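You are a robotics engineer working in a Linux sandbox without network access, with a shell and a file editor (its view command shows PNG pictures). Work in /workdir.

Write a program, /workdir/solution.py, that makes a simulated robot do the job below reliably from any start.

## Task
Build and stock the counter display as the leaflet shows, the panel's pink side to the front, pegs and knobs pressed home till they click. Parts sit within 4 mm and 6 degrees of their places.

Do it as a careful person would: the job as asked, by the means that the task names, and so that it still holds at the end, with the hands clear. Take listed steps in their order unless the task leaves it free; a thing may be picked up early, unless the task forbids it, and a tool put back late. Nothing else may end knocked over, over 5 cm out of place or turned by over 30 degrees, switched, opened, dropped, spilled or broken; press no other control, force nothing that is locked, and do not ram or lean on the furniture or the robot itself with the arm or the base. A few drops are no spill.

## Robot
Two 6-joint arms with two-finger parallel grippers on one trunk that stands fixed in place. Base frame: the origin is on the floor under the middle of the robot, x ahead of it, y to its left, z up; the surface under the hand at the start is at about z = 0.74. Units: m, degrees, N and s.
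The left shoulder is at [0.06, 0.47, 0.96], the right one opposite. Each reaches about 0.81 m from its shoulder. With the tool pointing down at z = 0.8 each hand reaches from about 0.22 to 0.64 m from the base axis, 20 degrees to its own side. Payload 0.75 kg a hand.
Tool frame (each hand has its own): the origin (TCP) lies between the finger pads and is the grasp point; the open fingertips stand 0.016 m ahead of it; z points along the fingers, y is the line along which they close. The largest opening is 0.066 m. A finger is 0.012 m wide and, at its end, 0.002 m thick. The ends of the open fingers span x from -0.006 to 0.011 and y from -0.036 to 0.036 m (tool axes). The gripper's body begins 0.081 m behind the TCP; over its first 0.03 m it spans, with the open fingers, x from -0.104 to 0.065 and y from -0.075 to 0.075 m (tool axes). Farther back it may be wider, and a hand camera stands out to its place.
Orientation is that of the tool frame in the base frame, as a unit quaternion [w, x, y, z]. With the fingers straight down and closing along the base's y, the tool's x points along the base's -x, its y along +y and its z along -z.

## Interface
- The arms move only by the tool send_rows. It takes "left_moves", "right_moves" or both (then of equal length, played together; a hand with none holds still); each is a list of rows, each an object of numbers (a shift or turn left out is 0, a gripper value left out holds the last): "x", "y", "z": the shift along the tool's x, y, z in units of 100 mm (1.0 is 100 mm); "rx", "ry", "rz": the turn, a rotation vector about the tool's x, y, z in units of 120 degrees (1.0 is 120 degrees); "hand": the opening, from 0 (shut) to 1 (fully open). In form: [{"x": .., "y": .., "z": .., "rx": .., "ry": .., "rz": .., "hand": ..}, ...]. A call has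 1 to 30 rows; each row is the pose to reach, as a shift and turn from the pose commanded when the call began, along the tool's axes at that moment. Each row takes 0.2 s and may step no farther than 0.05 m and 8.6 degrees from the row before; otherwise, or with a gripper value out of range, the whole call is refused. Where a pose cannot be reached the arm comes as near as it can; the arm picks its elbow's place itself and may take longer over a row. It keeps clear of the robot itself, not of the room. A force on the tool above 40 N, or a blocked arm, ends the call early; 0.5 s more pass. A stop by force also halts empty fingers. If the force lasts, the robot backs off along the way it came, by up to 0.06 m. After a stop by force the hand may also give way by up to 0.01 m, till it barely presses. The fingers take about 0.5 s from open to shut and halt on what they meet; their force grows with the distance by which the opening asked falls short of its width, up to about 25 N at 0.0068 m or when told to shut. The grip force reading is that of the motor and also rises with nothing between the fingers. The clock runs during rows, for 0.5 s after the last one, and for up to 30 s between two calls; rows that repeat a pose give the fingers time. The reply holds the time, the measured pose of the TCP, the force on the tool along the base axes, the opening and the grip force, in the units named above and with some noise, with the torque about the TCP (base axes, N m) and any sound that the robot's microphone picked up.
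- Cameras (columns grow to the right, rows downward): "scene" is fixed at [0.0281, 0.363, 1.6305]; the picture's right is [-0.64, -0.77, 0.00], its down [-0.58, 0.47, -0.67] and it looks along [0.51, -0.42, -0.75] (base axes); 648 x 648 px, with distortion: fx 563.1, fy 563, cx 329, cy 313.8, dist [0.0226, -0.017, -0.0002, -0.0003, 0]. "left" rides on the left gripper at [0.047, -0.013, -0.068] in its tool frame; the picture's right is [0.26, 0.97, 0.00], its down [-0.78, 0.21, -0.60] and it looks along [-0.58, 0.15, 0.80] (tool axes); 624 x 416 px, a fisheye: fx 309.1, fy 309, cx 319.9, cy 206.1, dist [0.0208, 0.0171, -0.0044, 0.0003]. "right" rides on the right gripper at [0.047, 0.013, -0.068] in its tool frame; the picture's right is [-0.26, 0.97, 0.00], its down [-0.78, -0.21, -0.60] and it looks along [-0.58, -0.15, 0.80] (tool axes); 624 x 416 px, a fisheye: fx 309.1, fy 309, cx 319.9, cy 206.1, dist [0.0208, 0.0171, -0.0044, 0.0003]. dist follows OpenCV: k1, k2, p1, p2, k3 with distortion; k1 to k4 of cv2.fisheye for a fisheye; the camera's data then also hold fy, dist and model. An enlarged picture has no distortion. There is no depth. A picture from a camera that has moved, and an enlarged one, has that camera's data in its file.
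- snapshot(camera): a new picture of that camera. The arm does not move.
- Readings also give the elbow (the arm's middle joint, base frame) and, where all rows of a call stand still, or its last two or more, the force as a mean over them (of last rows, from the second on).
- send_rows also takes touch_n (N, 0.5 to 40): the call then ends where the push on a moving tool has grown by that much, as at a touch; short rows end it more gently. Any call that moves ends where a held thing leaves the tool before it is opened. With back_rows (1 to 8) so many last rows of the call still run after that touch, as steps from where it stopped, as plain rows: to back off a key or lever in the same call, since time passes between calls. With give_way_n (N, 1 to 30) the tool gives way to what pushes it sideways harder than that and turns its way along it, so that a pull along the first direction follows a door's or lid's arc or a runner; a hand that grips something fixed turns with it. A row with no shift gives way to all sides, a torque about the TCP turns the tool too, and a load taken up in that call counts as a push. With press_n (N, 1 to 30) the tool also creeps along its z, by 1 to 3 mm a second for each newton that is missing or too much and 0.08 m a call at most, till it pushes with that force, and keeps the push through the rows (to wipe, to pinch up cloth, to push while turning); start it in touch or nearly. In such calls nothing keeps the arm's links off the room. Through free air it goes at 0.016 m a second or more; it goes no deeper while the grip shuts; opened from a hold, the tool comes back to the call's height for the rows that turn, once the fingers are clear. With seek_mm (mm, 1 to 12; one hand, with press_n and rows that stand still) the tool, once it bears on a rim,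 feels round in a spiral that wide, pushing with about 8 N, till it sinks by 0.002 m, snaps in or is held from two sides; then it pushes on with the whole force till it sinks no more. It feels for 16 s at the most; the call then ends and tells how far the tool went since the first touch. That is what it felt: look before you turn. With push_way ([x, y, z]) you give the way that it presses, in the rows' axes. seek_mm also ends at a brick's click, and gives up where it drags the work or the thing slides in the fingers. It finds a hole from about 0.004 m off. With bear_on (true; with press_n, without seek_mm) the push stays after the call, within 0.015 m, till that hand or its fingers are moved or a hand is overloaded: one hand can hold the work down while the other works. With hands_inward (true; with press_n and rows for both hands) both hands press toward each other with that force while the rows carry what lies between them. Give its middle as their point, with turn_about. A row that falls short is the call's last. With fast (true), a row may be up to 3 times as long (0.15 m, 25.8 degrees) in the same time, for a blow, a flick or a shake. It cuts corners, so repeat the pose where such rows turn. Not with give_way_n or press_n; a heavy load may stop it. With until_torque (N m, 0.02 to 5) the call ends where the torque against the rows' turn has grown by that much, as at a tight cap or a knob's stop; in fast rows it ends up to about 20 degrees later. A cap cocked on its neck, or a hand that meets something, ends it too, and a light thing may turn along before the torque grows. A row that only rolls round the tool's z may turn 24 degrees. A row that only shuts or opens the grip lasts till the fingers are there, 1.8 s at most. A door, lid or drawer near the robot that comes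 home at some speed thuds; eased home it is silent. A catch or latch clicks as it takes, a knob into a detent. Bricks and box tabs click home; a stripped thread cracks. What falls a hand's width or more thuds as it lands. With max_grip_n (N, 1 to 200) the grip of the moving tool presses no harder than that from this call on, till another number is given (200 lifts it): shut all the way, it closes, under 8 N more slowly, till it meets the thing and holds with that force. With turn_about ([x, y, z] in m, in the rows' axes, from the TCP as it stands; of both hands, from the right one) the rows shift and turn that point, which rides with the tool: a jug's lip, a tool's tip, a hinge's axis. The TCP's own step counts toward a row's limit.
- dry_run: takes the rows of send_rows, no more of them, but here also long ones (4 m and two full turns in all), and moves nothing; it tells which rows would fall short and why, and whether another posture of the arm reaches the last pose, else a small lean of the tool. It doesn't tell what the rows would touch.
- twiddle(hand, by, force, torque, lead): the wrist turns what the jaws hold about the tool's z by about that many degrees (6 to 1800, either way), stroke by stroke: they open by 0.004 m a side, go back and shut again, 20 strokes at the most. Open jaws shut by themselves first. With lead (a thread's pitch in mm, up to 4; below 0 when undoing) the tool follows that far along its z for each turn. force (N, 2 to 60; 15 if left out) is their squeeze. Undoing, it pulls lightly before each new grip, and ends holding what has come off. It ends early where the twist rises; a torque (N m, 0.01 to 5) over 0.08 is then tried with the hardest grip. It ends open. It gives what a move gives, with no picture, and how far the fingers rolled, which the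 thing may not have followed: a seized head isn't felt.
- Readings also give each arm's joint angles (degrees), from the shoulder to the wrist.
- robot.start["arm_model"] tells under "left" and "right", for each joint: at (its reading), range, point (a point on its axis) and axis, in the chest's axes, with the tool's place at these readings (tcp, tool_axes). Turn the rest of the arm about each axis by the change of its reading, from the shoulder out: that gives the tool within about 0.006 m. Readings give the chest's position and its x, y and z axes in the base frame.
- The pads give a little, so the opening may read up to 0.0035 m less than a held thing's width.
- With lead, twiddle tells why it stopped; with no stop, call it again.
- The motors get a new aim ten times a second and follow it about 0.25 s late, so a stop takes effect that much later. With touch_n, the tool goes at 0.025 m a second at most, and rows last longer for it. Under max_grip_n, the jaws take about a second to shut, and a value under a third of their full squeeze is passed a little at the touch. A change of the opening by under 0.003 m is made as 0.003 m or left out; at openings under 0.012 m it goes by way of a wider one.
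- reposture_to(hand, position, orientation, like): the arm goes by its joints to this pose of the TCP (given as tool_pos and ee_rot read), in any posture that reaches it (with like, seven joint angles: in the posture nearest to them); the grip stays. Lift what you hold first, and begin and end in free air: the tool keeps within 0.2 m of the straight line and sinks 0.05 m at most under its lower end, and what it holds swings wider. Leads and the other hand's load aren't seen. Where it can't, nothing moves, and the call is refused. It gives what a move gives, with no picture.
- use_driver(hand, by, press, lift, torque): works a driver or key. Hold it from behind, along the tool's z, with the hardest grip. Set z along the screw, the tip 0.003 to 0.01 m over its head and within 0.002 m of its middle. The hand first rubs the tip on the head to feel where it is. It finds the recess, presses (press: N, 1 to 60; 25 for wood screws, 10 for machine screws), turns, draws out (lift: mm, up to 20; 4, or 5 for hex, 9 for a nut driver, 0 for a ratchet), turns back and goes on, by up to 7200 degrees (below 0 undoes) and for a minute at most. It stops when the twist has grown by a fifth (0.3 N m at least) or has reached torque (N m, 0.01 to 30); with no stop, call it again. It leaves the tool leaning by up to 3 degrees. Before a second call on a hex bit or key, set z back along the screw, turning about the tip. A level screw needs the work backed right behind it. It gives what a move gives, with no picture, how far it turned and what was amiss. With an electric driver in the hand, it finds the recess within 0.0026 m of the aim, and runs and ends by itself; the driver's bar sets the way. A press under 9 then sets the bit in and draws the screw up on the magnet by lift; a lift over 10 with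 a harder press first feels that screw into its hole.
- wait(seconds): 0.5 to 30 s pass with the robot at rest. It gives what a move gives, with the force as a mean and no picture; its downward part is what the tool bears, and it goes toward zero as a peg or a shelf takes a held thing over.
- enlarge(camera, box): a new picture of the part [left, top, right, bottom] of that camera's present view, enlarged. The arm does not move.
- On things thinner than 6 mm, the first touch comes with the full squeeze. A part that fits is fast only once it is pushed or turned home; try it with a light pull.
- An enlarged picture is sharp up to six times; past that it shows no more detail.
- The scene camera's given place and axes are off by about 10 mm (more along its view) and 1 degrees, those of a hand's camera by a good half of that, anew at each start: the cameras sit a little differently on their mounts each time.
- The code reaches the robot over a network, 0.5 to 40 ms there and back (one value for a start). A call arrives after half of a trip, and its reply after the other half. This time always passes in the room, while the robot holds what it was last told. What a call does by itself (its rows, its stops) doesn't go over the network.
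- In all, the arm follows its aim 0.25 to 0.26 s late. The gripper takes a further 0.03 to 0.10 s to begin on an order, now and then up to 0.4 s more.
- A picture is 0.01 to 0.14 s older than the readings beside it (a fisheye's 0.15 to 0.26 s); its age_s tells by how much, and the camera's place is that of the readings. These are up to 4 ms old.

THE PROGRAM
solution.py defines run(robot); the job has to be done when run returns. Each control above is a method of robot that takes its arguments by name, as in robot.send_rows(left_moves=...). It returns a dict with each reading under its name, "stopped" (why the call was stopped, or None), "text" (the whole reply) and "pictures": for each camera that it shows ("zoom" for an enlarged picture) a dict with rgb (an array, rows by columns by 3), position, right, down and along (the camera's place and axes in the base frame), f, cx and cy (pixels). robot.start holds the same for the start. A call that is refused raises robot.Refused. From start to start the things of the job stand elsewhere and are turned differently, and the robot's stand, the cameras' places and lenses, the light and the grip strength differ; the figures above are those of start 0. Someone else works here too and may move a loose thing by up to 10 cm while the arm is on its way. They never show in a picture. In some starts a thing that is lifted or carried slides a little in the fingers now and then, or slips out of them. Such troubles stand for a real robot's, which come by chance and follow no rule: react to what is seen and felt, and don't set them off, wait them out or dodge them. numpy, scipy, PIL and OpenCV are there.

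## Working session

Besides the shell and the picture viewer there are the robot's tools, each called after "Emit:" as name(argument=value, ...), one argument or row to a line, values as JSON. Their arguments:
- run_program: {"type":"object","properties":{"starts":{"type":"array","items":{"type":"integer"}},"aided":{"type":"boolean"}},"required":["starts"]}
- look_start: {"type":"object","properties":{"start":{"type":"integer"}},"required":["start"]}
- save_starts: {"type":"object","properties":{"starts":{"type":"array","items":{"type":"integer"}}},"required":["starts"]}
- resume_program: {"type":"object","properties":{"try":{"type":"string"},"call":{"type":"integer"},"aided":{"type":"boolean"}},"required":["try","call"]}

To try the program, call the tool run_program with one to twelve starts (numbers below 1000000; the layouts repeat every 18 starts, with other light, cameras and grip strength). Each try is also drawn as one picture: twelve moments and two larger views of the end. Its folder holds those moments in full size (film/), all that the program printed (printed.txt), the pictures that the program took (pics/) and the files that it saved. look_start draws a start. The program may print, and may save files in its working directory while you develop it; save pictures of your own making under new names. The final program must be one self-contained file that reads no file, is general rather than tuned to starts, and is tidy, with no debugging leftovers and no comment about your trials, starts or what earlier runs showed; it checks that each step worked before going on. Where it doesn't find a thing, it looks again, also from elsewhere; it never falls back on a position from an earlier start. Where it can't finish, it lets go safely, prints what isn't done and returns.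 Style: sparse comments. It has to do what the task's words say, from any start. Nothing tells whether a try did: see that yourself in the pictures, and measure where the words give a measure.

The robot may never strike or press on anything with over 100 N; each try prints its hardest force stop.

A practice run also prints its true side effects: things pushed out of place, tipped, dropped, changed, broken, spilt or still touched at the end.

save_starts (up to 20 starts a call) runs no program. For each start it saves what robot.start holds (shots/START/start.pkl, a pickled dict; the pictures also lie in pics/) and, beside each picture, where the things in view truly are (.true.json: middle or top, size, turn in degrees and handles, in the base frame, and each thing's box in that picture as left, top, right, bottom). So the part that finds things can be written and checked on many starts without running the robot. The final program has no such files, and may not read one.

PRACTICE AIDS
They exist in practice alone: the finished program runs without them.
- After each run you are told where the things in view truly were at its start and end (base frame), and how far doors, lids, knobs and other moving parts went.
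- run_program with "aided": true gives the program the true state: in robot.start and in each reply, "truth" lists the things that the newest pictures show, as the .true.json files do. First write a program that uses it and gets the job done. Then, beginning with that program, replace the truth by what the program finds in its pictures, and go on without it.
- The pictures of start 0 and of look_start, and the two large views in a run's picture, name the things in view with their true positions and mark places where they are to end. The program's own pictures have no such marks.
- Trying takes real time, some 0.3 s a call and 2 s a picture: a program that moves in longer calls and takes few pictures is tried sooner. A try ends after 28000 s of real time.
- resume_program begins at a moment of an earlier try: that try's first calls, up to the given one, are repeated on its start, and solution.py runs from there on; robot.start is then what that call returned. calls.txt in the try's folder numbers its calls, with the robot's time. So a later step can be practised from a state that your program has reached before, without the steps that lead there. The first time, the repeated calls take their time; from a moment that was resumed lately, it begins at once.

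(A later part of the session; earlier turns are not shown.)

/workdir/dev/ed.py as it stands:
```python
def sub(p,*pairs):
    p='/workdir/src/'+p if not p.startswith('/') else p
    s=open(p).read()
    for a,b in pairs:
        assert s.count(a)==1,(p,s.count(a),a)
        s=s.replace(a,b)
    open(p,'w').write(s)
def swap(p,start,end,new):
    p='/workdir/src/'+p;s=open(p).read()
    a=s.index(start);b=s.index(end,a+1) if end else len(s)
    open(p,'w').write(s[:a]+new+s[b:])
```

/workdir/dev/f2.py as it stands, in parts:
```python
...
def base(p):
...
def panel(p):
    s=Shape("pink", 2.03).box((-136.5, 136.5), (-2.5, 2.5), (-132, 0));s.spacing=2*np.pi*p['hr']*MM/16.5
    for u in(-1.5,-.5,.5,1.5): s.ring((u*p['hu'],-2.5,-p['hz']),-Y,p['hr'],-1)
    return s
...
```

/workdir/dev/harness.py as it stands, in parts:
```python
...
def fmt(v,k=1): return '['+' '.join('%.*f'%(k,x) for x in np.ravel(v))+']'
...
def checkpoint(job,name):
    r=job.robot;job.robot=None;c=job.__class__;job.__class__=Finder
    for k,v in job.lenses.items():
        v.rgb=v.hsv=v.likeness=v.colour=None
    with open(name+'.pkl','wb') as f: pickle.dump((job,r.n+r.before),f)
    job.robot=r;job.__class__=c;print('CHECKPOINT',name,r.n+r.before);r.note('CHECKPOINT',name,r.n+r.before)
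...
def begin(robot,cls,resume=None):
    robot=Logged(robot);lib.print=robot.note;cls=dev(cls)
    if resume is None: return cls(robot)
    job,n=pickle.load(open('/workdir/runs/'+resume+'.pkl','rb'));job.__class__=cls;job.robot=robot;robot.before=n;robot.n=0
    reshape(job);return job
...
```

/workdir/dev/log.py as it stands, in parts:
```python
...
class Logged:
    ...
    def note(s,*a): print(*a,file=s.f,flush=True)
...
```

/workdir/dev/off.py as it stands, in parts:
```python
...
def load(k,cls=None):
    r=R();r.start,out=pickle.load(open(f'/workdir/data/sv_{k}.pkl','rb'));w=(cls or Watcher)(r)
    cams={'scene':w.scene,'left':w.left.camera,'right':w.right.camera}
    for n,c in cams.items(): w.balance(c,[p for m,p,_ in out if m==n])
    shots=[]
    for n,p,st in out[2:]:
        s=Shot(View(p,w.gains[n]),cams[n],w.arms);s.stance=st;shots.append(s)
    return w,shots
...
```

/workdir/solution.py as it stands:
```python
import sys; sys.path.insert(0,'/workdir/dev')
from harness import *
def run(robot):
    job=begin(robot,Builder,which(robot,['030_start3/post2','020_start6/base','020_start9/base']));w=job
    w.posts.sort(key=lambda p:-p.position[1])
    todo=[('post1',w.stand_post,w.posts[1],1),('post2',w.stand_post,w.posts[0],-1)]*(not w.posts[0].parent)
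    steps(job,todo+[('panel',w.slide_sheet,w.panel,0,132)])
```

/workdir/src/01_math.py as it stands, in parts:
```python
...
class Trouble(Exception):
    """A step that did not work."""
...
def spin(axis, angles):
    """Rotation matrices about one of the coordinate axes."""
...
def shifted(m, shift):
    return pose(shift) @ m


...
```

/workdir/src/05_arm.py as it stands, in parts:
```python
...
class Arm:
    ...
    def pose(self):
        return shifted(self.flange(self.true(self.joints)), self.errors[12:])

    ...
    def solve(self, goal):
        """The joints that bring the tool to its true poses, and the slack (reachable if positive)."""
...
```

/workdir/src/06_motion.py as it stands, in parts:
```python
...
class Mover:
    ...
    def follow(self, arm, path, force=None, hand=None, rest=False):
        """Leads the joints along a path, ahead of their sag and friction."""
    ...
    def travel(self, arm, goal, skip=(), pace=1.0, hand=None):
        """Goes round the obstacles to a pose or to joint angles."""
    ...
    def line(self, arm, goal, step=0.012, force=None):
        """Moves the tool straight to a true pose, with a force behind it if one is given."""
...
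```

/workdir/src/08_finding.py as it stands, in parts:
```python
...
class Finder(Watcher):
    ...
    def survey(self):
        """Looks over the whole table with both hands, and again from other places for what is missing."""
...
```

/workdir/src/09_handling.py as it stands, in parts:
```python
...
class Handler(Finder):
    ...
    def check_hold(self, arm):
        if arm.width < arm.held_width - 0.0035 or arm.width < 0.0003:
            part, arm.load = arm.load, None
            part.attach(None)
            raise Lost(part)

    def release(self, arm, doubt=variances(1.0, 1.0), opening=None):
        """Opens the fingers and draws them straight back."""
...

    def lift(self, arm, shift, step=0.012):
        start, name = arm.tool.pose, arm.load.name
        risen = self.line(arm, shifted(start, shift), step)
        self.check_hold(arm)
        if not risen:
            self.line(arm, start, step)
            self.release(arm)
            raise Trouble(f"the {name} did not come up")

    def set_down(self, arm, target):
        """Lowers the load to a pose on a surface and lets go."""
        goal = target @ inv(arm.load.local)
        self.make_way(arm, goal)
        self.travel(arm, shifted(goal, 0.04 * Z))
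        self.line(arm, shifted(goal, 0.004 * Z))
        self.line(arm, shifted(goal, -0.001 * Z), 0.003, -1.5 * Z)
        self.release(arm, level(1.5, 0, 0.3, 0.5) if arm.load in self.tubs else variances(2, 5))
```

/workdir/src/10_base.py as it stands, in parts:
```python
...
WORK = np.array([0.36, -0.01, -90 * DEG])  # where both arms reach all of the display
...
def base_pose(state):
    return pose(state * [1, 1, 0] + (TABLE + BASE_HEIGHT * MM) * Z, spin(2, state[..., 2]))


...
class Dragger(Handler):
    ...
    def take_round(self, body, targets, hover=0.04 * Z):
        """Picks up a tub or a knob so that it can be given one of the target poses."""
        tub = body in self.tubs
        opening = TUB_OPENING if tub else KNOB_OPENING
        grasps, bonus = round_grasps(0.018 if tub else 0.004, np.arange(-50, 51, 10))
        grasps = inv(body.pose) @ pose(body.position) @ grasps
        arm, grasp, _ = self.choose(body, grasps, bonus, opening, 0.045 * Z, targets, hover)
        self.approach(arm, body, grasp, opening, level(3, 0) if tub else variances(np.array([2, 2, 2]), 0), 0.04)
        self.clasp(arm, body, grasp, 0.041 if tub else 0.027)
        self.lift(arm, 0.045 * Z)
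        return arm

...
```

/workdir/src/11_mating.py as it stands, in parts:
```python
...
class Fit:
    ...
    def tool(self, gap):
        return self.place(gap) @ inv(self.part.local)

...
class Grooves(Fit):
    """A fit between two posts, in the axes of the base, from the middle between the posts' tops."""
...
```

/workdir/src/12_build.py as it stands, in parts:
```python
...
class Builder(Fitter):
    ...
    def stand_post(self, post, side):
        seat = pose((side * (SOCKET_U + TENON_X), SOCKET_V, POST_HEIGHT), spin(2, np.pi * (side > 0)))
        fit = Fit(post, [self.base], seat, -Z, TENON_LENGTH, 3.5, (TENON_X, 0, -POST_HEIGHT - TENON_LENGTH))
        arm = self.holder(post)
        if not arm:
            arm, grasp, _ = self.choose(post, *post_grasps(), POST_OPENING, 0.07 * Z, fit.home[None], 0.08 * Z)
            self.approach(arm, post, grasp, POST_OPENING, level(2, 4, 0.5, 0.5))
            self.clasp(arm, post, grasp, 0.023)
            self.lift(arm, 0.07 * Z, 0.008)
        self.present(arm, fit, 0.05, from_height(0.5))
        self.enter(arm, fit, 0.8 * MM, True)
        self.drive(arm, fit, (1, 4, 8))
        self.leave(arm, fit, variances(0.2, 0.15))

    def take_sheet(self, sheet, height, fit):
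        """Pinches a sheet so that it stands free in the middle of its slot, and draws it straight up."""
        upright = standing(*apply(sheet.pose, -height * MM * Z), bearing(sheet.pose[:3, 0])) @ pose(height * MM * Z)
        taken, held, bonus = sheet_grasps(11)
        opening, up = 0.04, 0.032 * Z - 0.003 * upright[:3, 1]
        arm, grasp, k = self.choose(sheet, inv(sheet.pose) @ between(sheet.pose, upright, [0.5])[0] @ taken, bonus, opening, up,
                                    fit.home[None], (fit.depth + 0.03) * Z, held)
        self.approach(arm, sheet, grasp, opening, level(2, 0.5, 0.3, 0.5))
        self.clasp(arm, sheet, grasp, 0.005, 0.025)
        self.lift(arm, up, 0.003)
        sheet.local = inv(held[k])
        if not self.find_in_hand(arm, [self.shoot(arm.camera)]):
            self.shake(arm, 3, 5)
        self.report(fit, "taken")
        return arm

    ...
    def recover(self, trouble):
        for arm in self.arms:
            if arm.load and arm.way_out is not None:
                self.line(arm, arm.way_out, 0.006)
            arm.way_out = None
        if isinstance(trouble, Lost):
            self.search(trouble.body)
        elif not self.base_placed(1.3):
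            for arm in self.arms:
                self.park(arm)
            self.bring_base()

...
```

View /workdir/v/a.png

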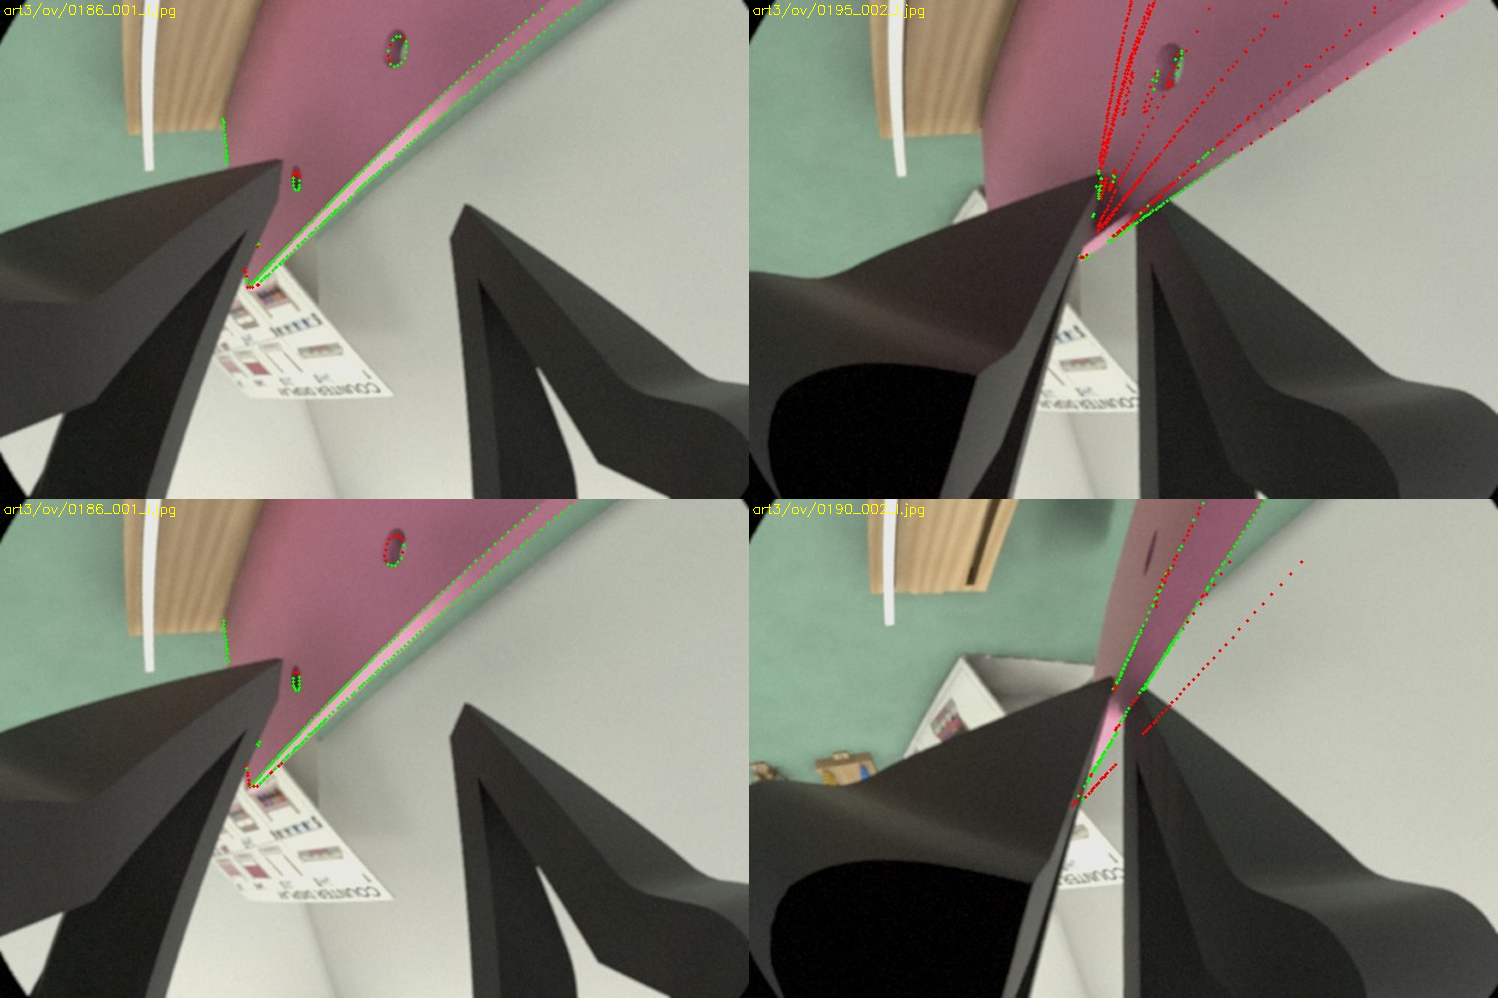

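```bash
cd /workdir; ./lg 032 | tail -n +33 | cut -c1-200 | head -90; cat runs/032*/solution.py
```

```text
  f 2 moved [-1.3 -1.8 8.5] dw -0.4
[{'name': 'pink peg panel', 'centre': [0.746, 0.197, 0.817], 'size': [0.273, 0.132, 0.005], 'yaw': -90.0, 'tilt': 93, 'foot_top_z': [0.749, 0.886]}]
#208 {'left': 6} [0.7383, 0.2286, 0.8856] F[-14.3, 4.0, 5.4] w0.0095 g32.7
#209 {'left': 2} [0.7388, 0.2287, 0.8858] F[8.6, -0.8, 0.2] w0.0095 g33.0
#210 {'left': 1} [0.7379, 0.229, 0.8853] F[4.52, -0.64, -2.27] w0.0405 g0.1
#211 {'left': 8} [0.7166, 0.2549, 0.9159] F[29.3, -5.5, -1.6] w0.0405 g0.1
   see 0212_005_l panel 0.90 206 [-0.3 -5.4 0.6][2.2 0.1 0.1]
TRY -32 40 16.5 30 0 lean 27.25 q [11 64 31 36 50 -83] wedge [0.0162] panel lean -0.9479424274055939
#213 reposture_to {'hand': 'left'} [0.717, 0.2553, 0.9165] F[-1.3, 0.4, -2.6] w0.0405 g0.0
#214 {'left': 6} [0.7198, 0.2694, 0.9059] F[-8.2, -0.3, -2.5] w0.0405 g0.0
   see 0215_006_l panel 0.91 230 [-0.3 -0.6 -0.1][-0.1 0.1 0.4]
#216 {'left': 6} [0.7306, 0.2561, 0.8938] F[-27.4, 5.1, 0.6] w0.0405 g0.0
   see 0217_007_l panel 0.80 191 [-0.2 -0.0 -0.2][-0.1 -0.1 0.1]
#218 {'left': 7} [0.7412, 0.2436, 0.8799] F[-8.7, 1.6, 2.6] w0.0405 g0.0
miss [-0.6 0.2 -0.4][0.2 -0.1 0.3] [11.2 63.6 31.4 36.0 49.7 -83.2]
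#219 {'left': 1} [0.7412, 0.2432, 0.8794] F[-0.39, 1.8, 4.67] w0.0132 g32.9
#220 {'left': 2} [0.7409, 0.2427, 0.8864] F[-7.5, 1.4, -8.8] w0.0097 g32.6
  f 2 moved [-0.3 -0.5 7.0] dw -3.5
#221 {'left': 2} [0.7411, 0.2408, 0.8942] F[-32.7, 4.6, -1.5] w0.0097 g32.9
  f 4 moved [-0.1 -2.3 14.7] dw -3.5
[{'name': 'pink peg panel', 'centre': [0.748, 0.197, 0.817], 'size': [0.273, 0.132, 0.005], 'yaw': -90.0, 'tilt': 91, 'foot_top_z': [0.748, 0.886]}]
#223 {'left': 8} [0.7425, 0.2432, 0.8858] F[-1.9, 1.6, 7.0] w0.0097 g32.7
#224 {'left': 2} [0.7415, 0.2432, 0.8862] F[-3.7, 1.1, -0.7] w0.0097 g33.2
#225 {'left': 1} [0.7423, 0.2433, 0.8887] F[-9.09, 1.56, -1.5] w0.0398 g0.1
#226 {'left': 8} [0.7201, 0.2702, 0.9189] F[29.2, -3.5, -1.2] w0.0398 g0.1
   see 0227_008_l panel 0.85 187 [-0.8 5.7 0.4][-2.6 0.1 -0.1]
TRY -20 40 14 30 0 lean 27.25 q [12 64 31 35 49 -82] wedge [0.0147] panel lean 1.861255852666531
#228 {'left': 6} [0.7196, 0.2593, 0.9128] F[20.1, -2.5, 0.9] w0.0398 g0.1
   see 0229_009_l panel 0.82 200 [-0.7 0.8 0.6][-0.1 0.1 0.6]
#230 {'left': 6} [0.7301, 0.2453, 0.898] F[-28.2, 5.4, -0.9] w0.0398 g0.0
   see 0231_010_l panel 0.81 201 [-0.2 -1.8 -0.5][-0.1 -0.1 -0.1]
#232 {'left': 7} [0.739, 0.2334, 0.8829] F[-29.6, 6.2, 0.1] w0.0398 g0.0
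miss [-0.4 0.2 -0.5][-0.2 0.1 -0.1] [12.4 62.6 32.9 34.9 48.0 -81.2]
#233 {'left': 1} [0.7389, 0.2326, 0.8835] F[-29.27, 6.66, 1.88] w0.0109 g33.3
#234 {'left': 2} [0.7378, 0.2326, 0.8857] F[-2.1, 0.4, -9.5] w0.0099 g32.9
  f 2 moved [-1.1 0.0 2.2] dw -1.0
#235 {'left': 2} [0.7388, 0.2307, 0.8888] F[-29.4, 5.7, -2.2] w0.0097 g33.2
  f 4 moved [-0.1 -1.9 5.3] dw -1.2
#236 {'left': 2} [0.7395, 0.2294, 0.8981] F[-2.3, -0.7, -10.7] w0.0097 g33.6
  f 6 moved [0.6 -3.1 14.5] dw -1.2
[{'name': 'pink peg panel', 'centre': [0.747, 0.196, 0.82], 'size': [0.273, 0.132, 0.005], 'yaw': -90.0, 'tilt': 92, 'foot_top_z': [0.75, 0.891]}]
#238 {'left': 9} [0.7404, 0.2333, 0.886] F[23.8, -3.7, 7.9] w0.0097 g32.7
#239 {'left': 2} [0.74, 0.2331, 0.8863] F[26.3, -3.4, 3.0] w0.0096 g33.5
#240 {'left': 1} [0.7402, 0.2332, 0.8863] F[9.51, -1.56, -1.01] w0.0396 g0.0
#241 {'left': 8} [0.7178, 0.2592, 0.9164] F[28.1, -4.9, -2.2] w0.0396 g0.1
   see 0242_011_l panel 0.93 215 [-0.5 -4.4 0.4][1.7 0.1 -0.2]
TRY -20 40 7 30 0 lean 26.0 q [12 63 30 35 51 -81] wedge [0.0103] panel lean 0.3464382378774864
#243 reposture_to {'hand': 'left'} [0.7181, 0.2588, 0.9177] F[-14.1, 1.6, -3.1] w0.0396 g0.0
#244 {'left': 6} [0.7161, 0.2607, 0.9194] F[0.3, -0.2, -1.1] w0.0396 g0.0
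   see 0245_012_l panel 0.93 210 [0.5 -0.2 0.3][0.0 0.2 -0.0]
#246 {'left': 6} [0.7264, 0.2452, 0.9059] F[-27.9, 5.6, -0.2] w0.0396 g0.0
#247 {'left': 2} [0.7261, 0.245, 0.9028] F[-27.1, 4.3, 1.0] w0.0396 g0.1
   see 0248_013_l panel 0.77 176 [-0.2 -0.0 -0.8][-0.1 0.0 0.1]
#249 {'left': 7} [0.7369, 0.2327, 0.8893] F[-28.0, 6.1, 0.8] w0.0396 g0.0
miss [-0.8 0.1 -0.4][-0.1 -0.0 0.1] [12.2 63.1 30.4 34.6 51.0 -80.6]
#250 {'left': 1} [0.737, 0.2324, 0.8895] F[-23.03, 5.03, 1.46] w0.0 g26.1
#251 {'left': 2} [0.7387, 0.2307, 0.9037] F[-4.8, 0.6, -6.2] w0.0 g26.4
  f 2 moved [1.7 -1.7 14.1] dw 0.0
[{'name': 'pink peg panel', 'centre': [0.754, 0.198, 0.81], 'size': [0.273, 0.132, 0.005], 'yaw': -90.0, 'tilt': 84, 'foot_top_z': [0.744, 0.876]}]
#253 {'left': 8} [0.7368, 0.233, 0.8854] F[8.5, -1.4, 4.3] w0.0 g26.0
#254 {'left': 2} [0.7379, 0.2321, 0.8955] F[-24.9, 4.6, -1.4] w0.0 g25.4
#255 {'left': 1} [0.7382, 0.2321, 0.8947] F[2.54, -0.29, 1.5] w0.04 g0.1
#256 {'left': 8} [0.7179, 0.2579, 0.9252] F[31.0, -5.6, -1.5] w0.04 g0.2
   see 0257_014_l panel 0.92 240 [2.5 15.6 0.2][-7.2 0.0 -0.2]
import sys; sys.path.insert(0,'/workdir/dev')
from harness import *
def run(robot):
    w=begin(robot,Builder,'030_start3/post2');arm=w.left;sheet=w.panel;note=w.robot.note
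    w.park(w.right)
    for u,tilt,depth,q3,back in ((-20,40,10,30,0),(-20,40,10,30,3),(-32,40,16.5,30,0),(-20,40,14,30,0),(-20,40,7,30,0)):
        upright=standing(*apply(sheet.pose,-.132*Z),bearing(sheet.pose[:3,0]))@pose(.132*Z-back*MM*Y)
        lean=np.arange(0,45,.25)*DEG;t=tilt*DEG
        way=np.sin(t)*X-np.cos(t)*Z;s,c=np.sin(lean)[:,None],np.cos(lean)[:,None]
        cl=c*Y-s*way;wedge=.005*c+(depth*MM/np.cos(t)+.005*np.tan(t))*s
        G=pinches((u*X-depth*Z)*MM-.0025*Y+cl*wedge/2,cl,c*way+s*Y)
        q,sl=arm.solve(upright@G)
        ok=np.flatnonzero((q[:,2]>q3*DEG)&(sl>0)&(G[:,0,0]<0))
        k=ok[(ok%len(lean)).argmin()];grasp=inv(sheet.pose)@upright@G[k]
        note('TRY',u,tilt,depth,q3,back,'lean',lean[k%len(lean)]/DEG,'q',fmt(q[k]/DEG,0),'wedge',wedge[k%len(lean)],'panel lean',sheet.pose[0,2]/DEG)
        try: w.approach(arm,sheet,grasp,.04,level(2,.5,.3,.5))
        except Trouble as e: note(e);break
        note('miss',twist(offset(sheet.pose@grasp,arm.tool.pose)),fmt(arm.joints/DEG))
        w.grip(arm,0);start=arm.tool.pose;w0=arm.width
        for f in (2,4,6,8,10,13):
            rise=(arm.tool.pose-start)[2,3]
            goal=shifted(start,(max(rise,0)+.002)*Z);qq=arm.solve(goal)[0]
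            w.follow(arm,[qq],f*Z)
            note('  f',f,'moved',fmt((arm.tool.pose-start)[:3,3]/MM),'dw %.1f'%((arm.width-w0)/MM))
            if (arm.tool.pose-start)[2,3]>.008 or arm.width<.003: break
        p=w.robot.snapshot(camera='left');note([t for t in p.get('truth',[]) if 'panel' in str(t)])
        w.line(arm,start,.004);w.relax(arm);w.release(arm)
        foot=sheet.pose@pose(-.132*Z);sheet.loosen(variances(np.array([2,.5,.1]),np.array([4,0,0])),foot)
        w.sight(arm.camera,sheet)
```

```bash
cd /workdir/dev; cat > /tmp/e.py <<'E'
from ed import *
swap('09_handling.py','    def lift(self','    def set_down','''    def lift(self, arm, height, stuck=0.0):
        """Raises the load. For the first part of the way, on which it may stick, it pulls harder step by step."""
        start, name, pull = arm.tool.pose, arm.load.name, 3.0

        def rise():
            return (arm.tool.pose - start)[2, 3]

        while stuck and rise() < stuck and pull < 11:
            before = rise()
            self.follow(arm, [arm.solve(shifted(start, (max(before, 0) + 0.004) * Z))[0]], pull * Z)
            self.check_hold(arm)
            pull += 1.5 * (rise() < before + 0.0015) + 0.1
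            print("  > pull", round(pull, 1), fmt((arm.tool.pose - start)[:3, 3] / MM), arm.width)
        risen = pull < 11 and self.line(arm, shifted(start, height * Z), 0.008)
        self.check_hold(arm)
        if not risen or rise() < height - 0.014:
            self.line(arm, start, 0.006)
            self.release(arm)
            raise Trouble(f"the {name} did not come up")

''')
sub('10_base.py',('self.lift(arm, 0.045 * Z)','self.lift(arm, 0.045)'))
sub('12_build.py',('self.lift(arm, 0.07 * Z, 0.008)','self.lift(arm, 0.07)'),
('opening, up = 0.04, 0.032 * Z - 0.003 * upright[:3, 1]','opening, up = 0.04, 0.032'),
('bonus, opening, up,\n','bonus, opening, up * Z,\n'),('self.lift(arm, up, 0.003)','self.lift(arm, up, 0.022)'),
('''        for arm in self.arms:
            if arm.load and arm.way_out''','''        for arm in self.arms:
            if arm.load:
                self.check_hold(arm)
            if arm.load and arm.way_out'''))
E
PYTHONPATH=. python3 /tmp/e.py; cat > ../solution.py <<'E'
import sys; sys.path.insert(0,'/workdir/dev')
from harness import *
def run(robot):
    w=begin(robot,Builder);w.survey();checkpoint(w,'survey');note=w.robot.note
    real=[(b,b.local,b.parent) for b in (w.base,*w.posts)]
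    w.base.local=base_pose(WORK)
    for p,side in zip(w.posts,(-1,1)): p.local=w.base.pose@pose(np.array((side*146,48,185))*MM,spin(2,np.pi*(side>0)))
    fit=Grooves(w.panel,[*w.posts,w.base],pose((0,0,132-185)),-Z,185,4.5,(-136,0,-132),(136,0,-132))
    home=fit.home
    for b,l,p in real: b.local=l
    class F: pass
    f=F();f.home=home;f.depth=.185;w.report=lambda *a:None
    w.base.known=False
    for k in range(2):
        try:
            arm=w.take_sheet(w.panel,132,f);break
        except Trouble as e: note(e);print(e)
    p=w.robot.snapshot(camera='left');t=[t for t in p.get('truth',[]) if 'panel' in str(t)]
    print('width',w.left.width,fmt(w.panel.position,3),t)
    w.travel(w.left,home@inv(w.panel.local)@pose(0*Z) if False else shifted(home,.22*Z)@inv(w.panel.local));print(w.left.width)
E
```

```text
(no output)
```

Emit:
run_program(
  starts=[2,5,7,8,10,16],
  aided=true,
)

```text
start 2: the program ran to its end; ended at 76 s after 39 calls; force stops 0; side effects: show panel is still touched; picture: runs/035_start2/film.png
truly, at the start (base frame, m): display base middle [0.587, -0.096, 0.757], turned 92.0 degrees; grooved post middle [0.555, 0.28, 0.854], turned -180.0 degrees; grooved post middle [0.555, 0.21, 0.854], turned -180.0 degrees; pink peg panel middle [0.746, 0.2, 0.81], turned -90.0 degrees; header sign middle [0.695, 0.2, 0.769], turned -90.0 degrees; red hair tie card middle [0.625, -0.442, 0.784], turned -90.0 degrees; yellow hair tie card middle [0.565, -0.358, 0.784], turned -90.0 degrees; blue hair tie card middle [0.625, -0.358, 0.784], turned -90.0 degrees; purple hair tie card middle [0.565, -0.442, 0.784], turned -90.0 degrees; black elastics tub middle [0.367, -0.21, 0.761], turned 113.0 degrees; orange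 elastics tub middle [0.333, -0.005, 0.761], turned -173.0 degrees; green elastics tub middle [0.455, 0.006, 0.761], turned -105.0 degrees; pink post knob middle [0.461, 0.35, 0.752], turned -140.0 degrees; pink post knob middle [0.457, 0.2, 0.76], turned -107.0 degrees; display peg middle [0.466, -0.331, 0.761], turned -90.0 degrees; display peg middle [0.466, -0.377, 0.761], turned -90.0 degrees
truly, at the end (base frame, m): display base middle [0.587, -0.096, 0.757], turned 92.0 degrees; grooved post middle [0.555, 0.28, 0.854], turned -180.0 degrees; grooved post middle [0.555, 0.21, 0.854], turned -180.0 degrees; pink peg panel middle [0.416, -0.007, 1.055], turned -90.0 degrees; header sign middle [0.695, 0.2, 0.769], turned -90.0 degrees; red hair tie card middle [0.625, -0.442, 0.784], turned -90.0 degrees; yellow hair tie card middle [0.565, -0.358, 0.784], turned -90.0 degrees; blue hair tie card middle [0.625, -0.358, 0.784], turned -90.0 degrees; purple hair tie card middle [0.565, -0.442, 0.784], turned -90.0 degrees; black elastics tub middle [0.367, -0.21, 0.761], turned 113.0 degrees; orange elastics tub middle [0.333, -0.005, 0.761], turned -173.0 degrees; green elastics tub middle [0.455, 0.006, 0.761], turned -105.0 degrees; pink post knob middle [0.461, 0.35, 0.752], turned -140.0 degrees; pink post knob middle [0.457, 0.2, 0.76], turned -107.0 degrees; display peg middle [0.466, -0.331, 0.761], turned -90.0 degrees; display peg middle [0.466, -0.377, 0.761], turned -90.0 degrees
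CHECKPOINT survey 25
width 0.0041 [0.756 0.205 0.900] [{'name': 'pink peg panel', 'centre': [0.773, 0.218, 0.831], 'size': [0.273, 0.132, 0.005], 'yaw': -68.0, 'tilt': 109, 'foot_top_z': [0.749, 0.912]}]
0.0041

start 5: the program crashed; ended at 71 s after 38 calls; force stops 0; side effects: none; picture: runs/035_start5/film.png
truly, at the start (base frame, m): display base middle [0.585, -0.051, 0.757], turned -91.0 degrees; grooved post middle [0.555, 0.28, 0.854], turned -180.0 degrees; grooved post middle [0.555, 0.21, 0.854], turned -180.0 degrees; pink peg panel middle [0.746, 0.2, 0.81], turned -90.0 degrees; header sign middle [0.695, 0.2, 0.769], turned -90.0 degrees; red hair tie card middle [0.625, -0.442, 0.784], turned -90.0 degrees; yellow hair tie card middle [0.565, -0.358, 0.784], turned -90.0 degrees; blue hair tie card middle [0.625, -0.358, 0.784], turned -90.0 degrees; purple hair tie card middle [0.565, -0.442, 0.784], turned -90.0 degrees; black elastics tub middle [0.337, 0.014, 0.761], turned 135.0 degrees; orange elastics tub middle [0.682, -0.354, 0.761], turned 120.0 degrees; green elastics tub middle [0.339, 0.194, 0.761], turned 75.0 degrees; pink post knob middle [0.444, 0.238, 0.76], turned 45.0 degrees; pink post knob middle [0.416, 0.014, 0.752], turned 173.0 degrees; display peg middle [0.466, -0.331, 0.761], turned -90.0 degrees; display peg middle [0.466, -0.377, 0.761], turned -90.0 degrees
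truly, at the end (base frame, m): display base middle [0.585, -0.051, 0.757], turned -91.0 degrees; grooved post middle [0.555, 0.28, 0.854], turned -180.0 degrees; grooved post middle [0.555, 0.21, 0.854], turned -180.0 degrees; pink peg panel middle [0.754, 0.2, 0.81], turned -90.0 degrees; header sign middle [0.695, 0.2, 0.769], turned -90.0 degrees; red hair tie card middle [0.625, -0.442, 0.784], turned -90.0 degrees; yellow hair tie card middle [0.565, -0.358, 0.784], turned -90.0 degrees; blue hair tie card middle [0.625, -0.358, 0.784], turned -90.0 degrees; purple hair tie card middle [0.565, -0.442, 0.784], turned -90.0 degrees; black elastics tub middle [0.337, 0.014, 0.761], turned 135.0 degrees; orange elastics tub middle [0.682, -0.354, 0.761], turned 120.0 degrees; green elastics tub middle [0.339, 0.194, 0.761], turned 75.0 degrees; pink post knob middle [0.444, 0.238, 0.76], turned 45.0 degrees; pink post knob middle [0.416, 0.014, 0.752], turned 173.0 degrees; display peg middle [0.466, -0.331, 0.761], turned -90.0 degrees; display peg middle [0.466, -0.377, 0.761], turned -90.0 degrees
CHECKPOINT survey 25
the panel is not where it was
the panel is not where it was
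width 0.04 [0.754 0.203 0.893] [{'name': 'pink peg panel', 'centre': [0.754, 0.2, 0.81], 'size': [0.273, 0.132, 0.005], 'yaw': -90.0, 'tilt': 84, 'foot_top_z': [0.744, 0.876]}]
Traceback (most recent call last):
  File "solution.py", line 20, in run
    w.travel(w.left,home@inv(w.panel.local)@pose(0*Z) if False else shifted(home,.22*Z)@inv(w.panel.local));print(w.left.width)
    ~~~~~~~~^^^^^^^^^^^^^^^^^^^^^^^^^^^^^^^^^^^^^^^^^^^^^^^^^^^^^^^^^^^^^^^^^^^^^^^^^^^^^^^^^^^^^^^^^^^^^^^
  File "/workdir/src/06_motion.py", line 183, in travel
    raise Trouble(f"out of the {arm.side} arm's reach")
lib.Trouble: out of the left arm's reach

start 7: the program crashed; ended at 82 s after 47 calls; force stops 0; side effects: none; picture: runs/035_start7/film.png
truly, at the start (base frame, m): display base middle [0.593, -0.125, 0.757], turned -93.0 degrees; grooved post middle [0.555, 0.28, 0.854], turned -180.0 degrees; grooved post middle [0.555, 0.21, 0.854], turned -180.0 degrees; pink peg panel middle [0.746, 0.2, 0.81], turned -90.0 degrees; header sign middle [0.695, 0.2, 0.769], turned -90.0 degrees; red hair tie card middle [0.625, -0.442, 0.784], turned -90.0 degrees; yellow hair tie card middle [0.565, -0.358, 0.784], turned -90.0 degrees; blue hair tie card middle [0.625, -0.358, 0.784], turned -90.0 degrees; purple hair tie card middle [0.565, -0.442, 0.784], turned -90.0 degrees; black elastics tub middle [0.414, -0.186, 0.761], turned -135.0 degrees; orange elastics tub middle [0.426, -0.077, 0.761], turned 47.0 degrees; green elastics tub middle [0.57, 0.105, 0.761], turned 68.0 degrees; pink post knob middle [0.457, 0.251, 0.76], turned -91.0 degrees; pink post knob middle [0.457, 0.197, 0.76], turned -93.0 degrees; display peg middle [0.466, -0.331, 0.761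], turned -90.0 degrees; display peg middle [0.466, -0.377, 0.761], turned -90.0 degrees
truly, at the end (base frame, m): display base middle [0.593, -0.125, 0.757], turned -93.0 degrees; grooved post middle [0.555, 0.28, 0.854], turned -180.0 degrees; grooved post middle [0.555, 0.21, 0.854], turned -180.0 degrees; pink peg panel middle [0.747, 0.2, 0.81], turned -90.0 degrees; header sign middle [0.695, 0.2, 0.769], turned -90.0 degrees; red hair tie card middle [0.625, -0.442, 0.784], turned -90.0 degrees; yellow hair tie card middle [0.565, -0.358, 0.784], turned -90.0 degrees; blue hair tie card middle [0.625, -0.358, 0.784], turned -90.0 degrees; purple hair tie card middle [0.565, -0.442, 0.784], turned -90.0 degrees; black elastics tub middle [0.414, -0.186, 0.761], turned -135.0 degrees; orange elastics tub middle [0.426, -0.077, 0.761], turned 47.0 degrees; green elastics tub middle [0.57, 0.105, 0.761], turned 68.0 degrees; pink post knob middle [0.457, 0.251, 0.76], turned -91.0 degrees; pink post knob middle [0.457, 0.197, 0.76], turned -93.0 degrees; display peg middle [0.466, -0.331, 0.761], turned -90.0 degrees; display peg middle [0.466, -0.377, 0.761], turned -90.0 degrees
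CHECKPOINT survey 25
the panel is not where it was
the fingers missed the panel
width 0.0402 [0.758 0.199 0.889] [{'name': 'pink peg panel', 'centre': [0.747, 0.2, 0.81], 'size': [0.273, 0.132, 0.005], 'yaw': -90.0, 'tilt': 91, 'foot_top_z': [0.744, 0.876]}]
Traceback (most recent call last):
  File "solution.py", line 20, in run
    w.travel(w.left,home@inv(w.panel.local)@pose(0*Z) if False else shifted(home,.22*Z)@inv(w.panel.local));print(w.left.width)
    ~~~~~~~~^^^^^^^^^^^^^^^^^^^^^^^^^^^^^^^^^^^^^^^^^^^^^^^^^^^^^^^^^^^^^^^^^^^^^^^^^^^^^^^^^^^^^^^^^^^^^^^
  File "/workdir/src/06_motion.py", line 183, in travel
    raise Trouble(f"out of the {arm.side} arm's reach")
lib.Trouble: out of the left arm's reach

start 8: the program crashed; ended at 77 s after 44 calls; force stops 0; side effects: none; picture: runs/035_start8/film.png
truly, at the start (base frame, m): display base middle [0.581, -0.136, 0.757], turned -88.0 degrees; grooved post middle [0.555, 0.28, 0.854], turned -180.0 degrees; grooved post middle [0.555, 0.21, 0.854], turned -180.0 degrees; pink peg panel middle [0.746, 0.2, 0.81], turned -90.0 degrees; header sign middle [0.695, 0.2, 0.769], turned -90.0 degrees; red hair tie card middle [0.625, -0.442, 0.784], turned -90.0 degrees; yellow hair tie card middle [0.565, -0.358, 0.784], turned -90.0 degrees; blue hair tie card middle [0.625, -0.358, 0.784], turned -90.0 degrees; purple hair tie card middle [0.565, -0.442, 0.784], turned -90.0 degrees; black elastics tub middle [0.612, 0.084, 0.761], turned -1.0 degrees; orange elastics tub middle [0.452, -0.024, 0.761], turned -113.0 degrees; green elastics tub middle [0.398, 0.326, 0.761], turned -108.0 degrees; pink post knob middle [0.45, 0.242, 0.76], turned -169.0 degrees; pink post knob middle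 [0.455, 0.185, 0.76], turned -163.0 degrees; display peg middle [0.466, -0.331, 0.761], turned -90.0 degrees; display peg middle [0.466, -0.377, 0.761], turned -90.0 degrees
truly, at the end (base frame, m): display base middle [0.581, -0.136, 0.757], turned -88.0 degrees; grooved post middle [0.555, 0.28, 0.854], turned -180.0 degrees; grooved post middle [0.555, 0.21, 0.854], turned -180.0 degrees; pink peg panel middle [0.755, 0.2, 0.81], turned -90.0 degrees; header sign middle [0.695, 0.2, 0.769], turned -90.0 degrees; red hair tie card middle [0.625, -0.442, 0.784], turned -90.0 degrees; yellow hair tie card middle [0.565, -0.358, 0.784], turned -90.0 degrees; blue hair tie card middle [0.625, -0.358, 0.784], turned -90.0 degrees; purple hair tie card middle [0.565, -0.442, 0.784], turned -90.0 degrees; black elastics tub middle [0.612, 0.084, 0.761], turned -1.0 degrees; orange elastics tub middle [0.452, -0.024, 0.761], turned -113.0 degrees; green elastics tub middle [0.398, 0.326, 0.761], turned -108.0 degrees; pink post knob middle [0.45, 0.242, 0.76], turned -169.0 degrees; pink post knob middle [0.455, 0.185, 0.76], turned -163.0 degrees; display peg middle [0.466, -0.331, 0.761], turned -90.0 degrees; display peg middle [0.466, -0.377, 0.761], turned -90.0 degrees
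CHECKPOINT survey 25
the panel is not where it was
the panel is not where it was
width 0.04 [0.757 0.193 0.889] [{'name': 'pink peg panel', 'centre': [0.755, 0.2, 0.81], 'size': [0.273, 0.132, 0.005], 'yaw': -90.0, 'tilt': 84, 'foot_top_z': [0.744, 0.876]}]
Traceback (most recent call last):
  File "solution.py", line 20, in run
    w.travel(w.left,home@inv(w.panel.local)@pose(0*Z) if False else shifted(home,.22*Z)@inv(w.panel.local));print(w.left.width)
    ~~~~~~~~^^^^^^^^^^^^^^^^^^^^^^^^^^^^^^^^^^^^^^^^^^^^^^^^^^^^^^^^^^^^^^^^^^^^^^^^^^^^^^^^^^^^^^^^^^^^^^^
  File "/workdir/src/06_motion.py", line 183, in travel
    raise Trouble(f"out of the {arm.side} arm's reach")
lib.Trouble: out of the left arm's reach

start 10: the program crashed; ended at 74 s after 41 calls; force stops 1, the hardest at 40 N; side effects: none; picture: runs/035_start10/film.png
truly, at the start (base frame, m): display base middle [0.531, -0.116, 0.757], turned 85.0 degrees; grooved post middle [0.555, 0.28, 0.854], turned -180.0 degrees; grooved post middle [0.555, 0.21, 0.854], turned -180.0 degrees; pink peg panel middle [0.746, 0.2, 0.81], turned -90.0 degrees; header sign middle [0.695, 0.2, 0.769], turned -90.0 degrees; red hair tie card middle [0.625, -0.442, 0.784], turned -90.0 degrees; yellow hair tie card middle [0.565, -0.358, 0.784], turned -90.0 degrees; blue hair tie card middle [0.625, -0.358, 0.784], turned -90.0 degrees; purple hair tie card middle [0.565, -0.442, 0.784], turned -90.0 degrees; black elastics tub middle [0.36, -0.265, 0.761], turned -139.0 degrees; orange elastics tub middle [0.381, -0.408, 0.761], turned 151.0 degrees; green elastics tub middle [0.398, 0.005, 0.761], turned 162.0 degrees; pink post knob middle [0.46, 0.248, 0.76], turned -90.0 degrees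; pink post knob middle [0.327, 0.016, 0.752], turned -31.0 degrees; display peg middle [0.466, -0.331, 0.761], turned -90.0 degrees; display peg middle [0.466, -0.377, 0.761], turned -90.0 degrees
truly, at the end (base frame, m): display base middle [0.531, -0.116, 0.757], turned 85.0 degrees; grooved post middle [0.555, 0.28, 0.854], turned -180.0 degrees; grooved post middle [0.555, 0.21, 0.854], turned -180.0 degrees; pink peg panel middle [0.755, 0.199, 0.81], turned -90.0 degrees; header sign middle [0.695, 0.2, 0.769], turned -90.0 degrees; red hair tie card middle [0.625, -0.442, 0.784], turned -90.0 degrees; yellow hair tie card middle [0.565, -0.358, 0.784], turned -90.0 degrees; blue hair tie card middle [0.625, -0.358, 0.784], turned -90.0 degrees; purple hair tie card middle [0.565, -0.442, 0.784], turned -90.0 degrees; black elastics tub middle [0.36, -0.265, 0.761], turned -139.0 degrees; orange elastics tub middle [0.381, -0.408, 0.761], turned 151.0 degrees; green elastics tub middle [0.398, 0.005, 0.761], turned 162.0 degrees; pink post knob middle [0.46, 0.248, 0.76], turned -90.0 degrees; pink post knob middle [0.327, 0.016, 0.752], turned -31.0 degrees; display peg middle [0.466, -0.331, 0.761], turned -90.0 degrees; display peg middle [0.466, -0.377, 0.761], turned -90.0 degrees
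CHECKPOINT survey 25
the panel is not where it was
the panel is not where it was
width 0.0402 [0.747 0.196 0.911] [{'name': 'pink peg panel', 'centre': [0.755, 0.199, 0.81], 'size': [0.273, 0.132, 0.005], 'yaw': -90.0, 'tilt': 84, 'foot_top_z': [0.744, 0.876]}]
Traceback (most recent call last):
  File "solution.py", line 20, in run
    w.travel(w.left,home@inv(w.panel.local)@pose(0*Z) if False else shifted(home,.22*Z)@inv(w.panel.local));print(w.left.width)
    ~~~~~~~~^^^^^^^^^^^^^^^^^^^^^^^^^^^^^^^^^^^^^^^^^^^^^^^^^^^^^^^^^^^^^^^^^^^^^^^^^^^^^^^^^^^^^^^^^^^^^^^
  File "/workdir/src/06_motion.py", line 183, in travel
    raise Trouble(f"out of the {arm.side} arm's reach")
lib.Trouble: out of the left arm's reach

start 16: the program crashed; ended at 76 s after 41 calls; force stops 2, the hardest at 40 N; side effects: none; picture: runs/035_start16/film.png
truly, at the start (base frame, m): display base middle [0.557, -0.015, 0.757], turned -89.0 degrees; grooved post middle [0.555, 0.33, 0.854], turned -180.0 degrees; grooved post middle [0.555, 0.26, 0.854], turned -180.0 degrees; pink peg panel middle [0.746, 0.25, 0.81], turned -90.0 degrees; header sign middle [0.695, 0.25, 0.769], turned -90.0 degrees; red hair tie card middle [0.625, -0.392, 0.784], turned -90.0 degrees; yellow hair tie card middle [0.565, -0.308, 0.784], turned -90.0 degrees; blue hair tie card middle [0.625, -0.308, 0.784], turned -90.0 degrees; purple hair tie card middle [0.565, -0.392, 0.784], turned -90.0 degrees; black elastics tub middle [0.428, 0.07, 0.761], turned -54.0 degrees; orange elastics tub middle [0.351, 0.0, 0.761], turned 4.0 degrees; green elastics tub middle [0.345, -0.297, 0.761], turned -43.0 degrees; pink post knob middle [0.446, 0.381, 0.752], turned -178.0 degrees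; pink post knob middle [0.456, 0.18, 0.752], turned -132.0 degrees; display peg middle [0.466, -0.281, 0.761], turned -90.0 degrees; display peg middle [0.466, -0.327, 0.761], turned -90.0 degrees
truly, at the end (base frame, m): display base middle [0.557, -0.015, 0.757], turned -89.0 degrees; grooved post middle [0.555, 0.33, 0.854], turned -180.0 degrees; grooved post middle [0.555, 0.26, 0.854], turned -180.0 degrees; pink peg panel middle [0.746, 0.251, 0.81], turned -90.0 degrees; header sign middle [0.695, 0.25, 0.769], turned -90.0 degrees; red hair tie card middle [0.625, -0.392, 0.784], turned -90.0 degrees; yellow hair tie card middle [0.565, -0.308, 0.784], turned -90.0 degrees; blue hair tie card middle [0.625, -0.308, 0.784], turned -90.0 degrees; purple hair tie card middle [0.565, -0.392, 0.784], turned -90.0 degrees; black elastics tub middle [0.428, 0.07, 0.761], turned -54.0 degrees; orange elastics tub middle [0.351, 0.0, 0.761], turned 4.0 degrees; green elastics tub middle [0.345, -0.297, 0.761], turned -43.0 degrees; pink post knob middle [0.446, 0.381, 0.752], turned -178.0 degrees; pink post knob middle [0.456, 0.18, 0.752], turned -132.0 degrees; display peg middle [0.466, -0.281, 0.761], turned -90.0 degrees; display peg middle [0.466, -0.327, 0.761], turned -90.0 degrees
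CHECKPOINT survey 25
the panel is not where it was
the panel is not where it was
width 0.04 [0.750 0.244 0.912] [{'name': 'pink peg panel', 'centre': [0.746, 0.251, 0.81], 'size': [0.273, 0.132, 0.005], 'yaw': -90.0, 'tilt': 93, 'foot_top_z': [0.744, 0.876]}]
Traceback (most recent call last):
  File "solution.py", line 20, in run
    w.travel(w.left,home@inv(w.panel.local)@pose(0*Z) if False else shifted(home,.22*Z)@inv(w.panel.local));print(w.left.width)
    ~~~~~~~~^^^^^^^^^^^^^^^^^^^^^^^^^^^^^^^^^^^^^^^^^^^^^^^^^^^^^^^^^^^^^^^^^^^^^^^^^^^^^^^^^^^^^^^^^^^^^^^
  File "/workdir/src/06_motion.py", line 183, in travel
    raise Trouble(f"out of the {arm.side} arm's reach")
lib.Trouble: out of the left arm's reach
```

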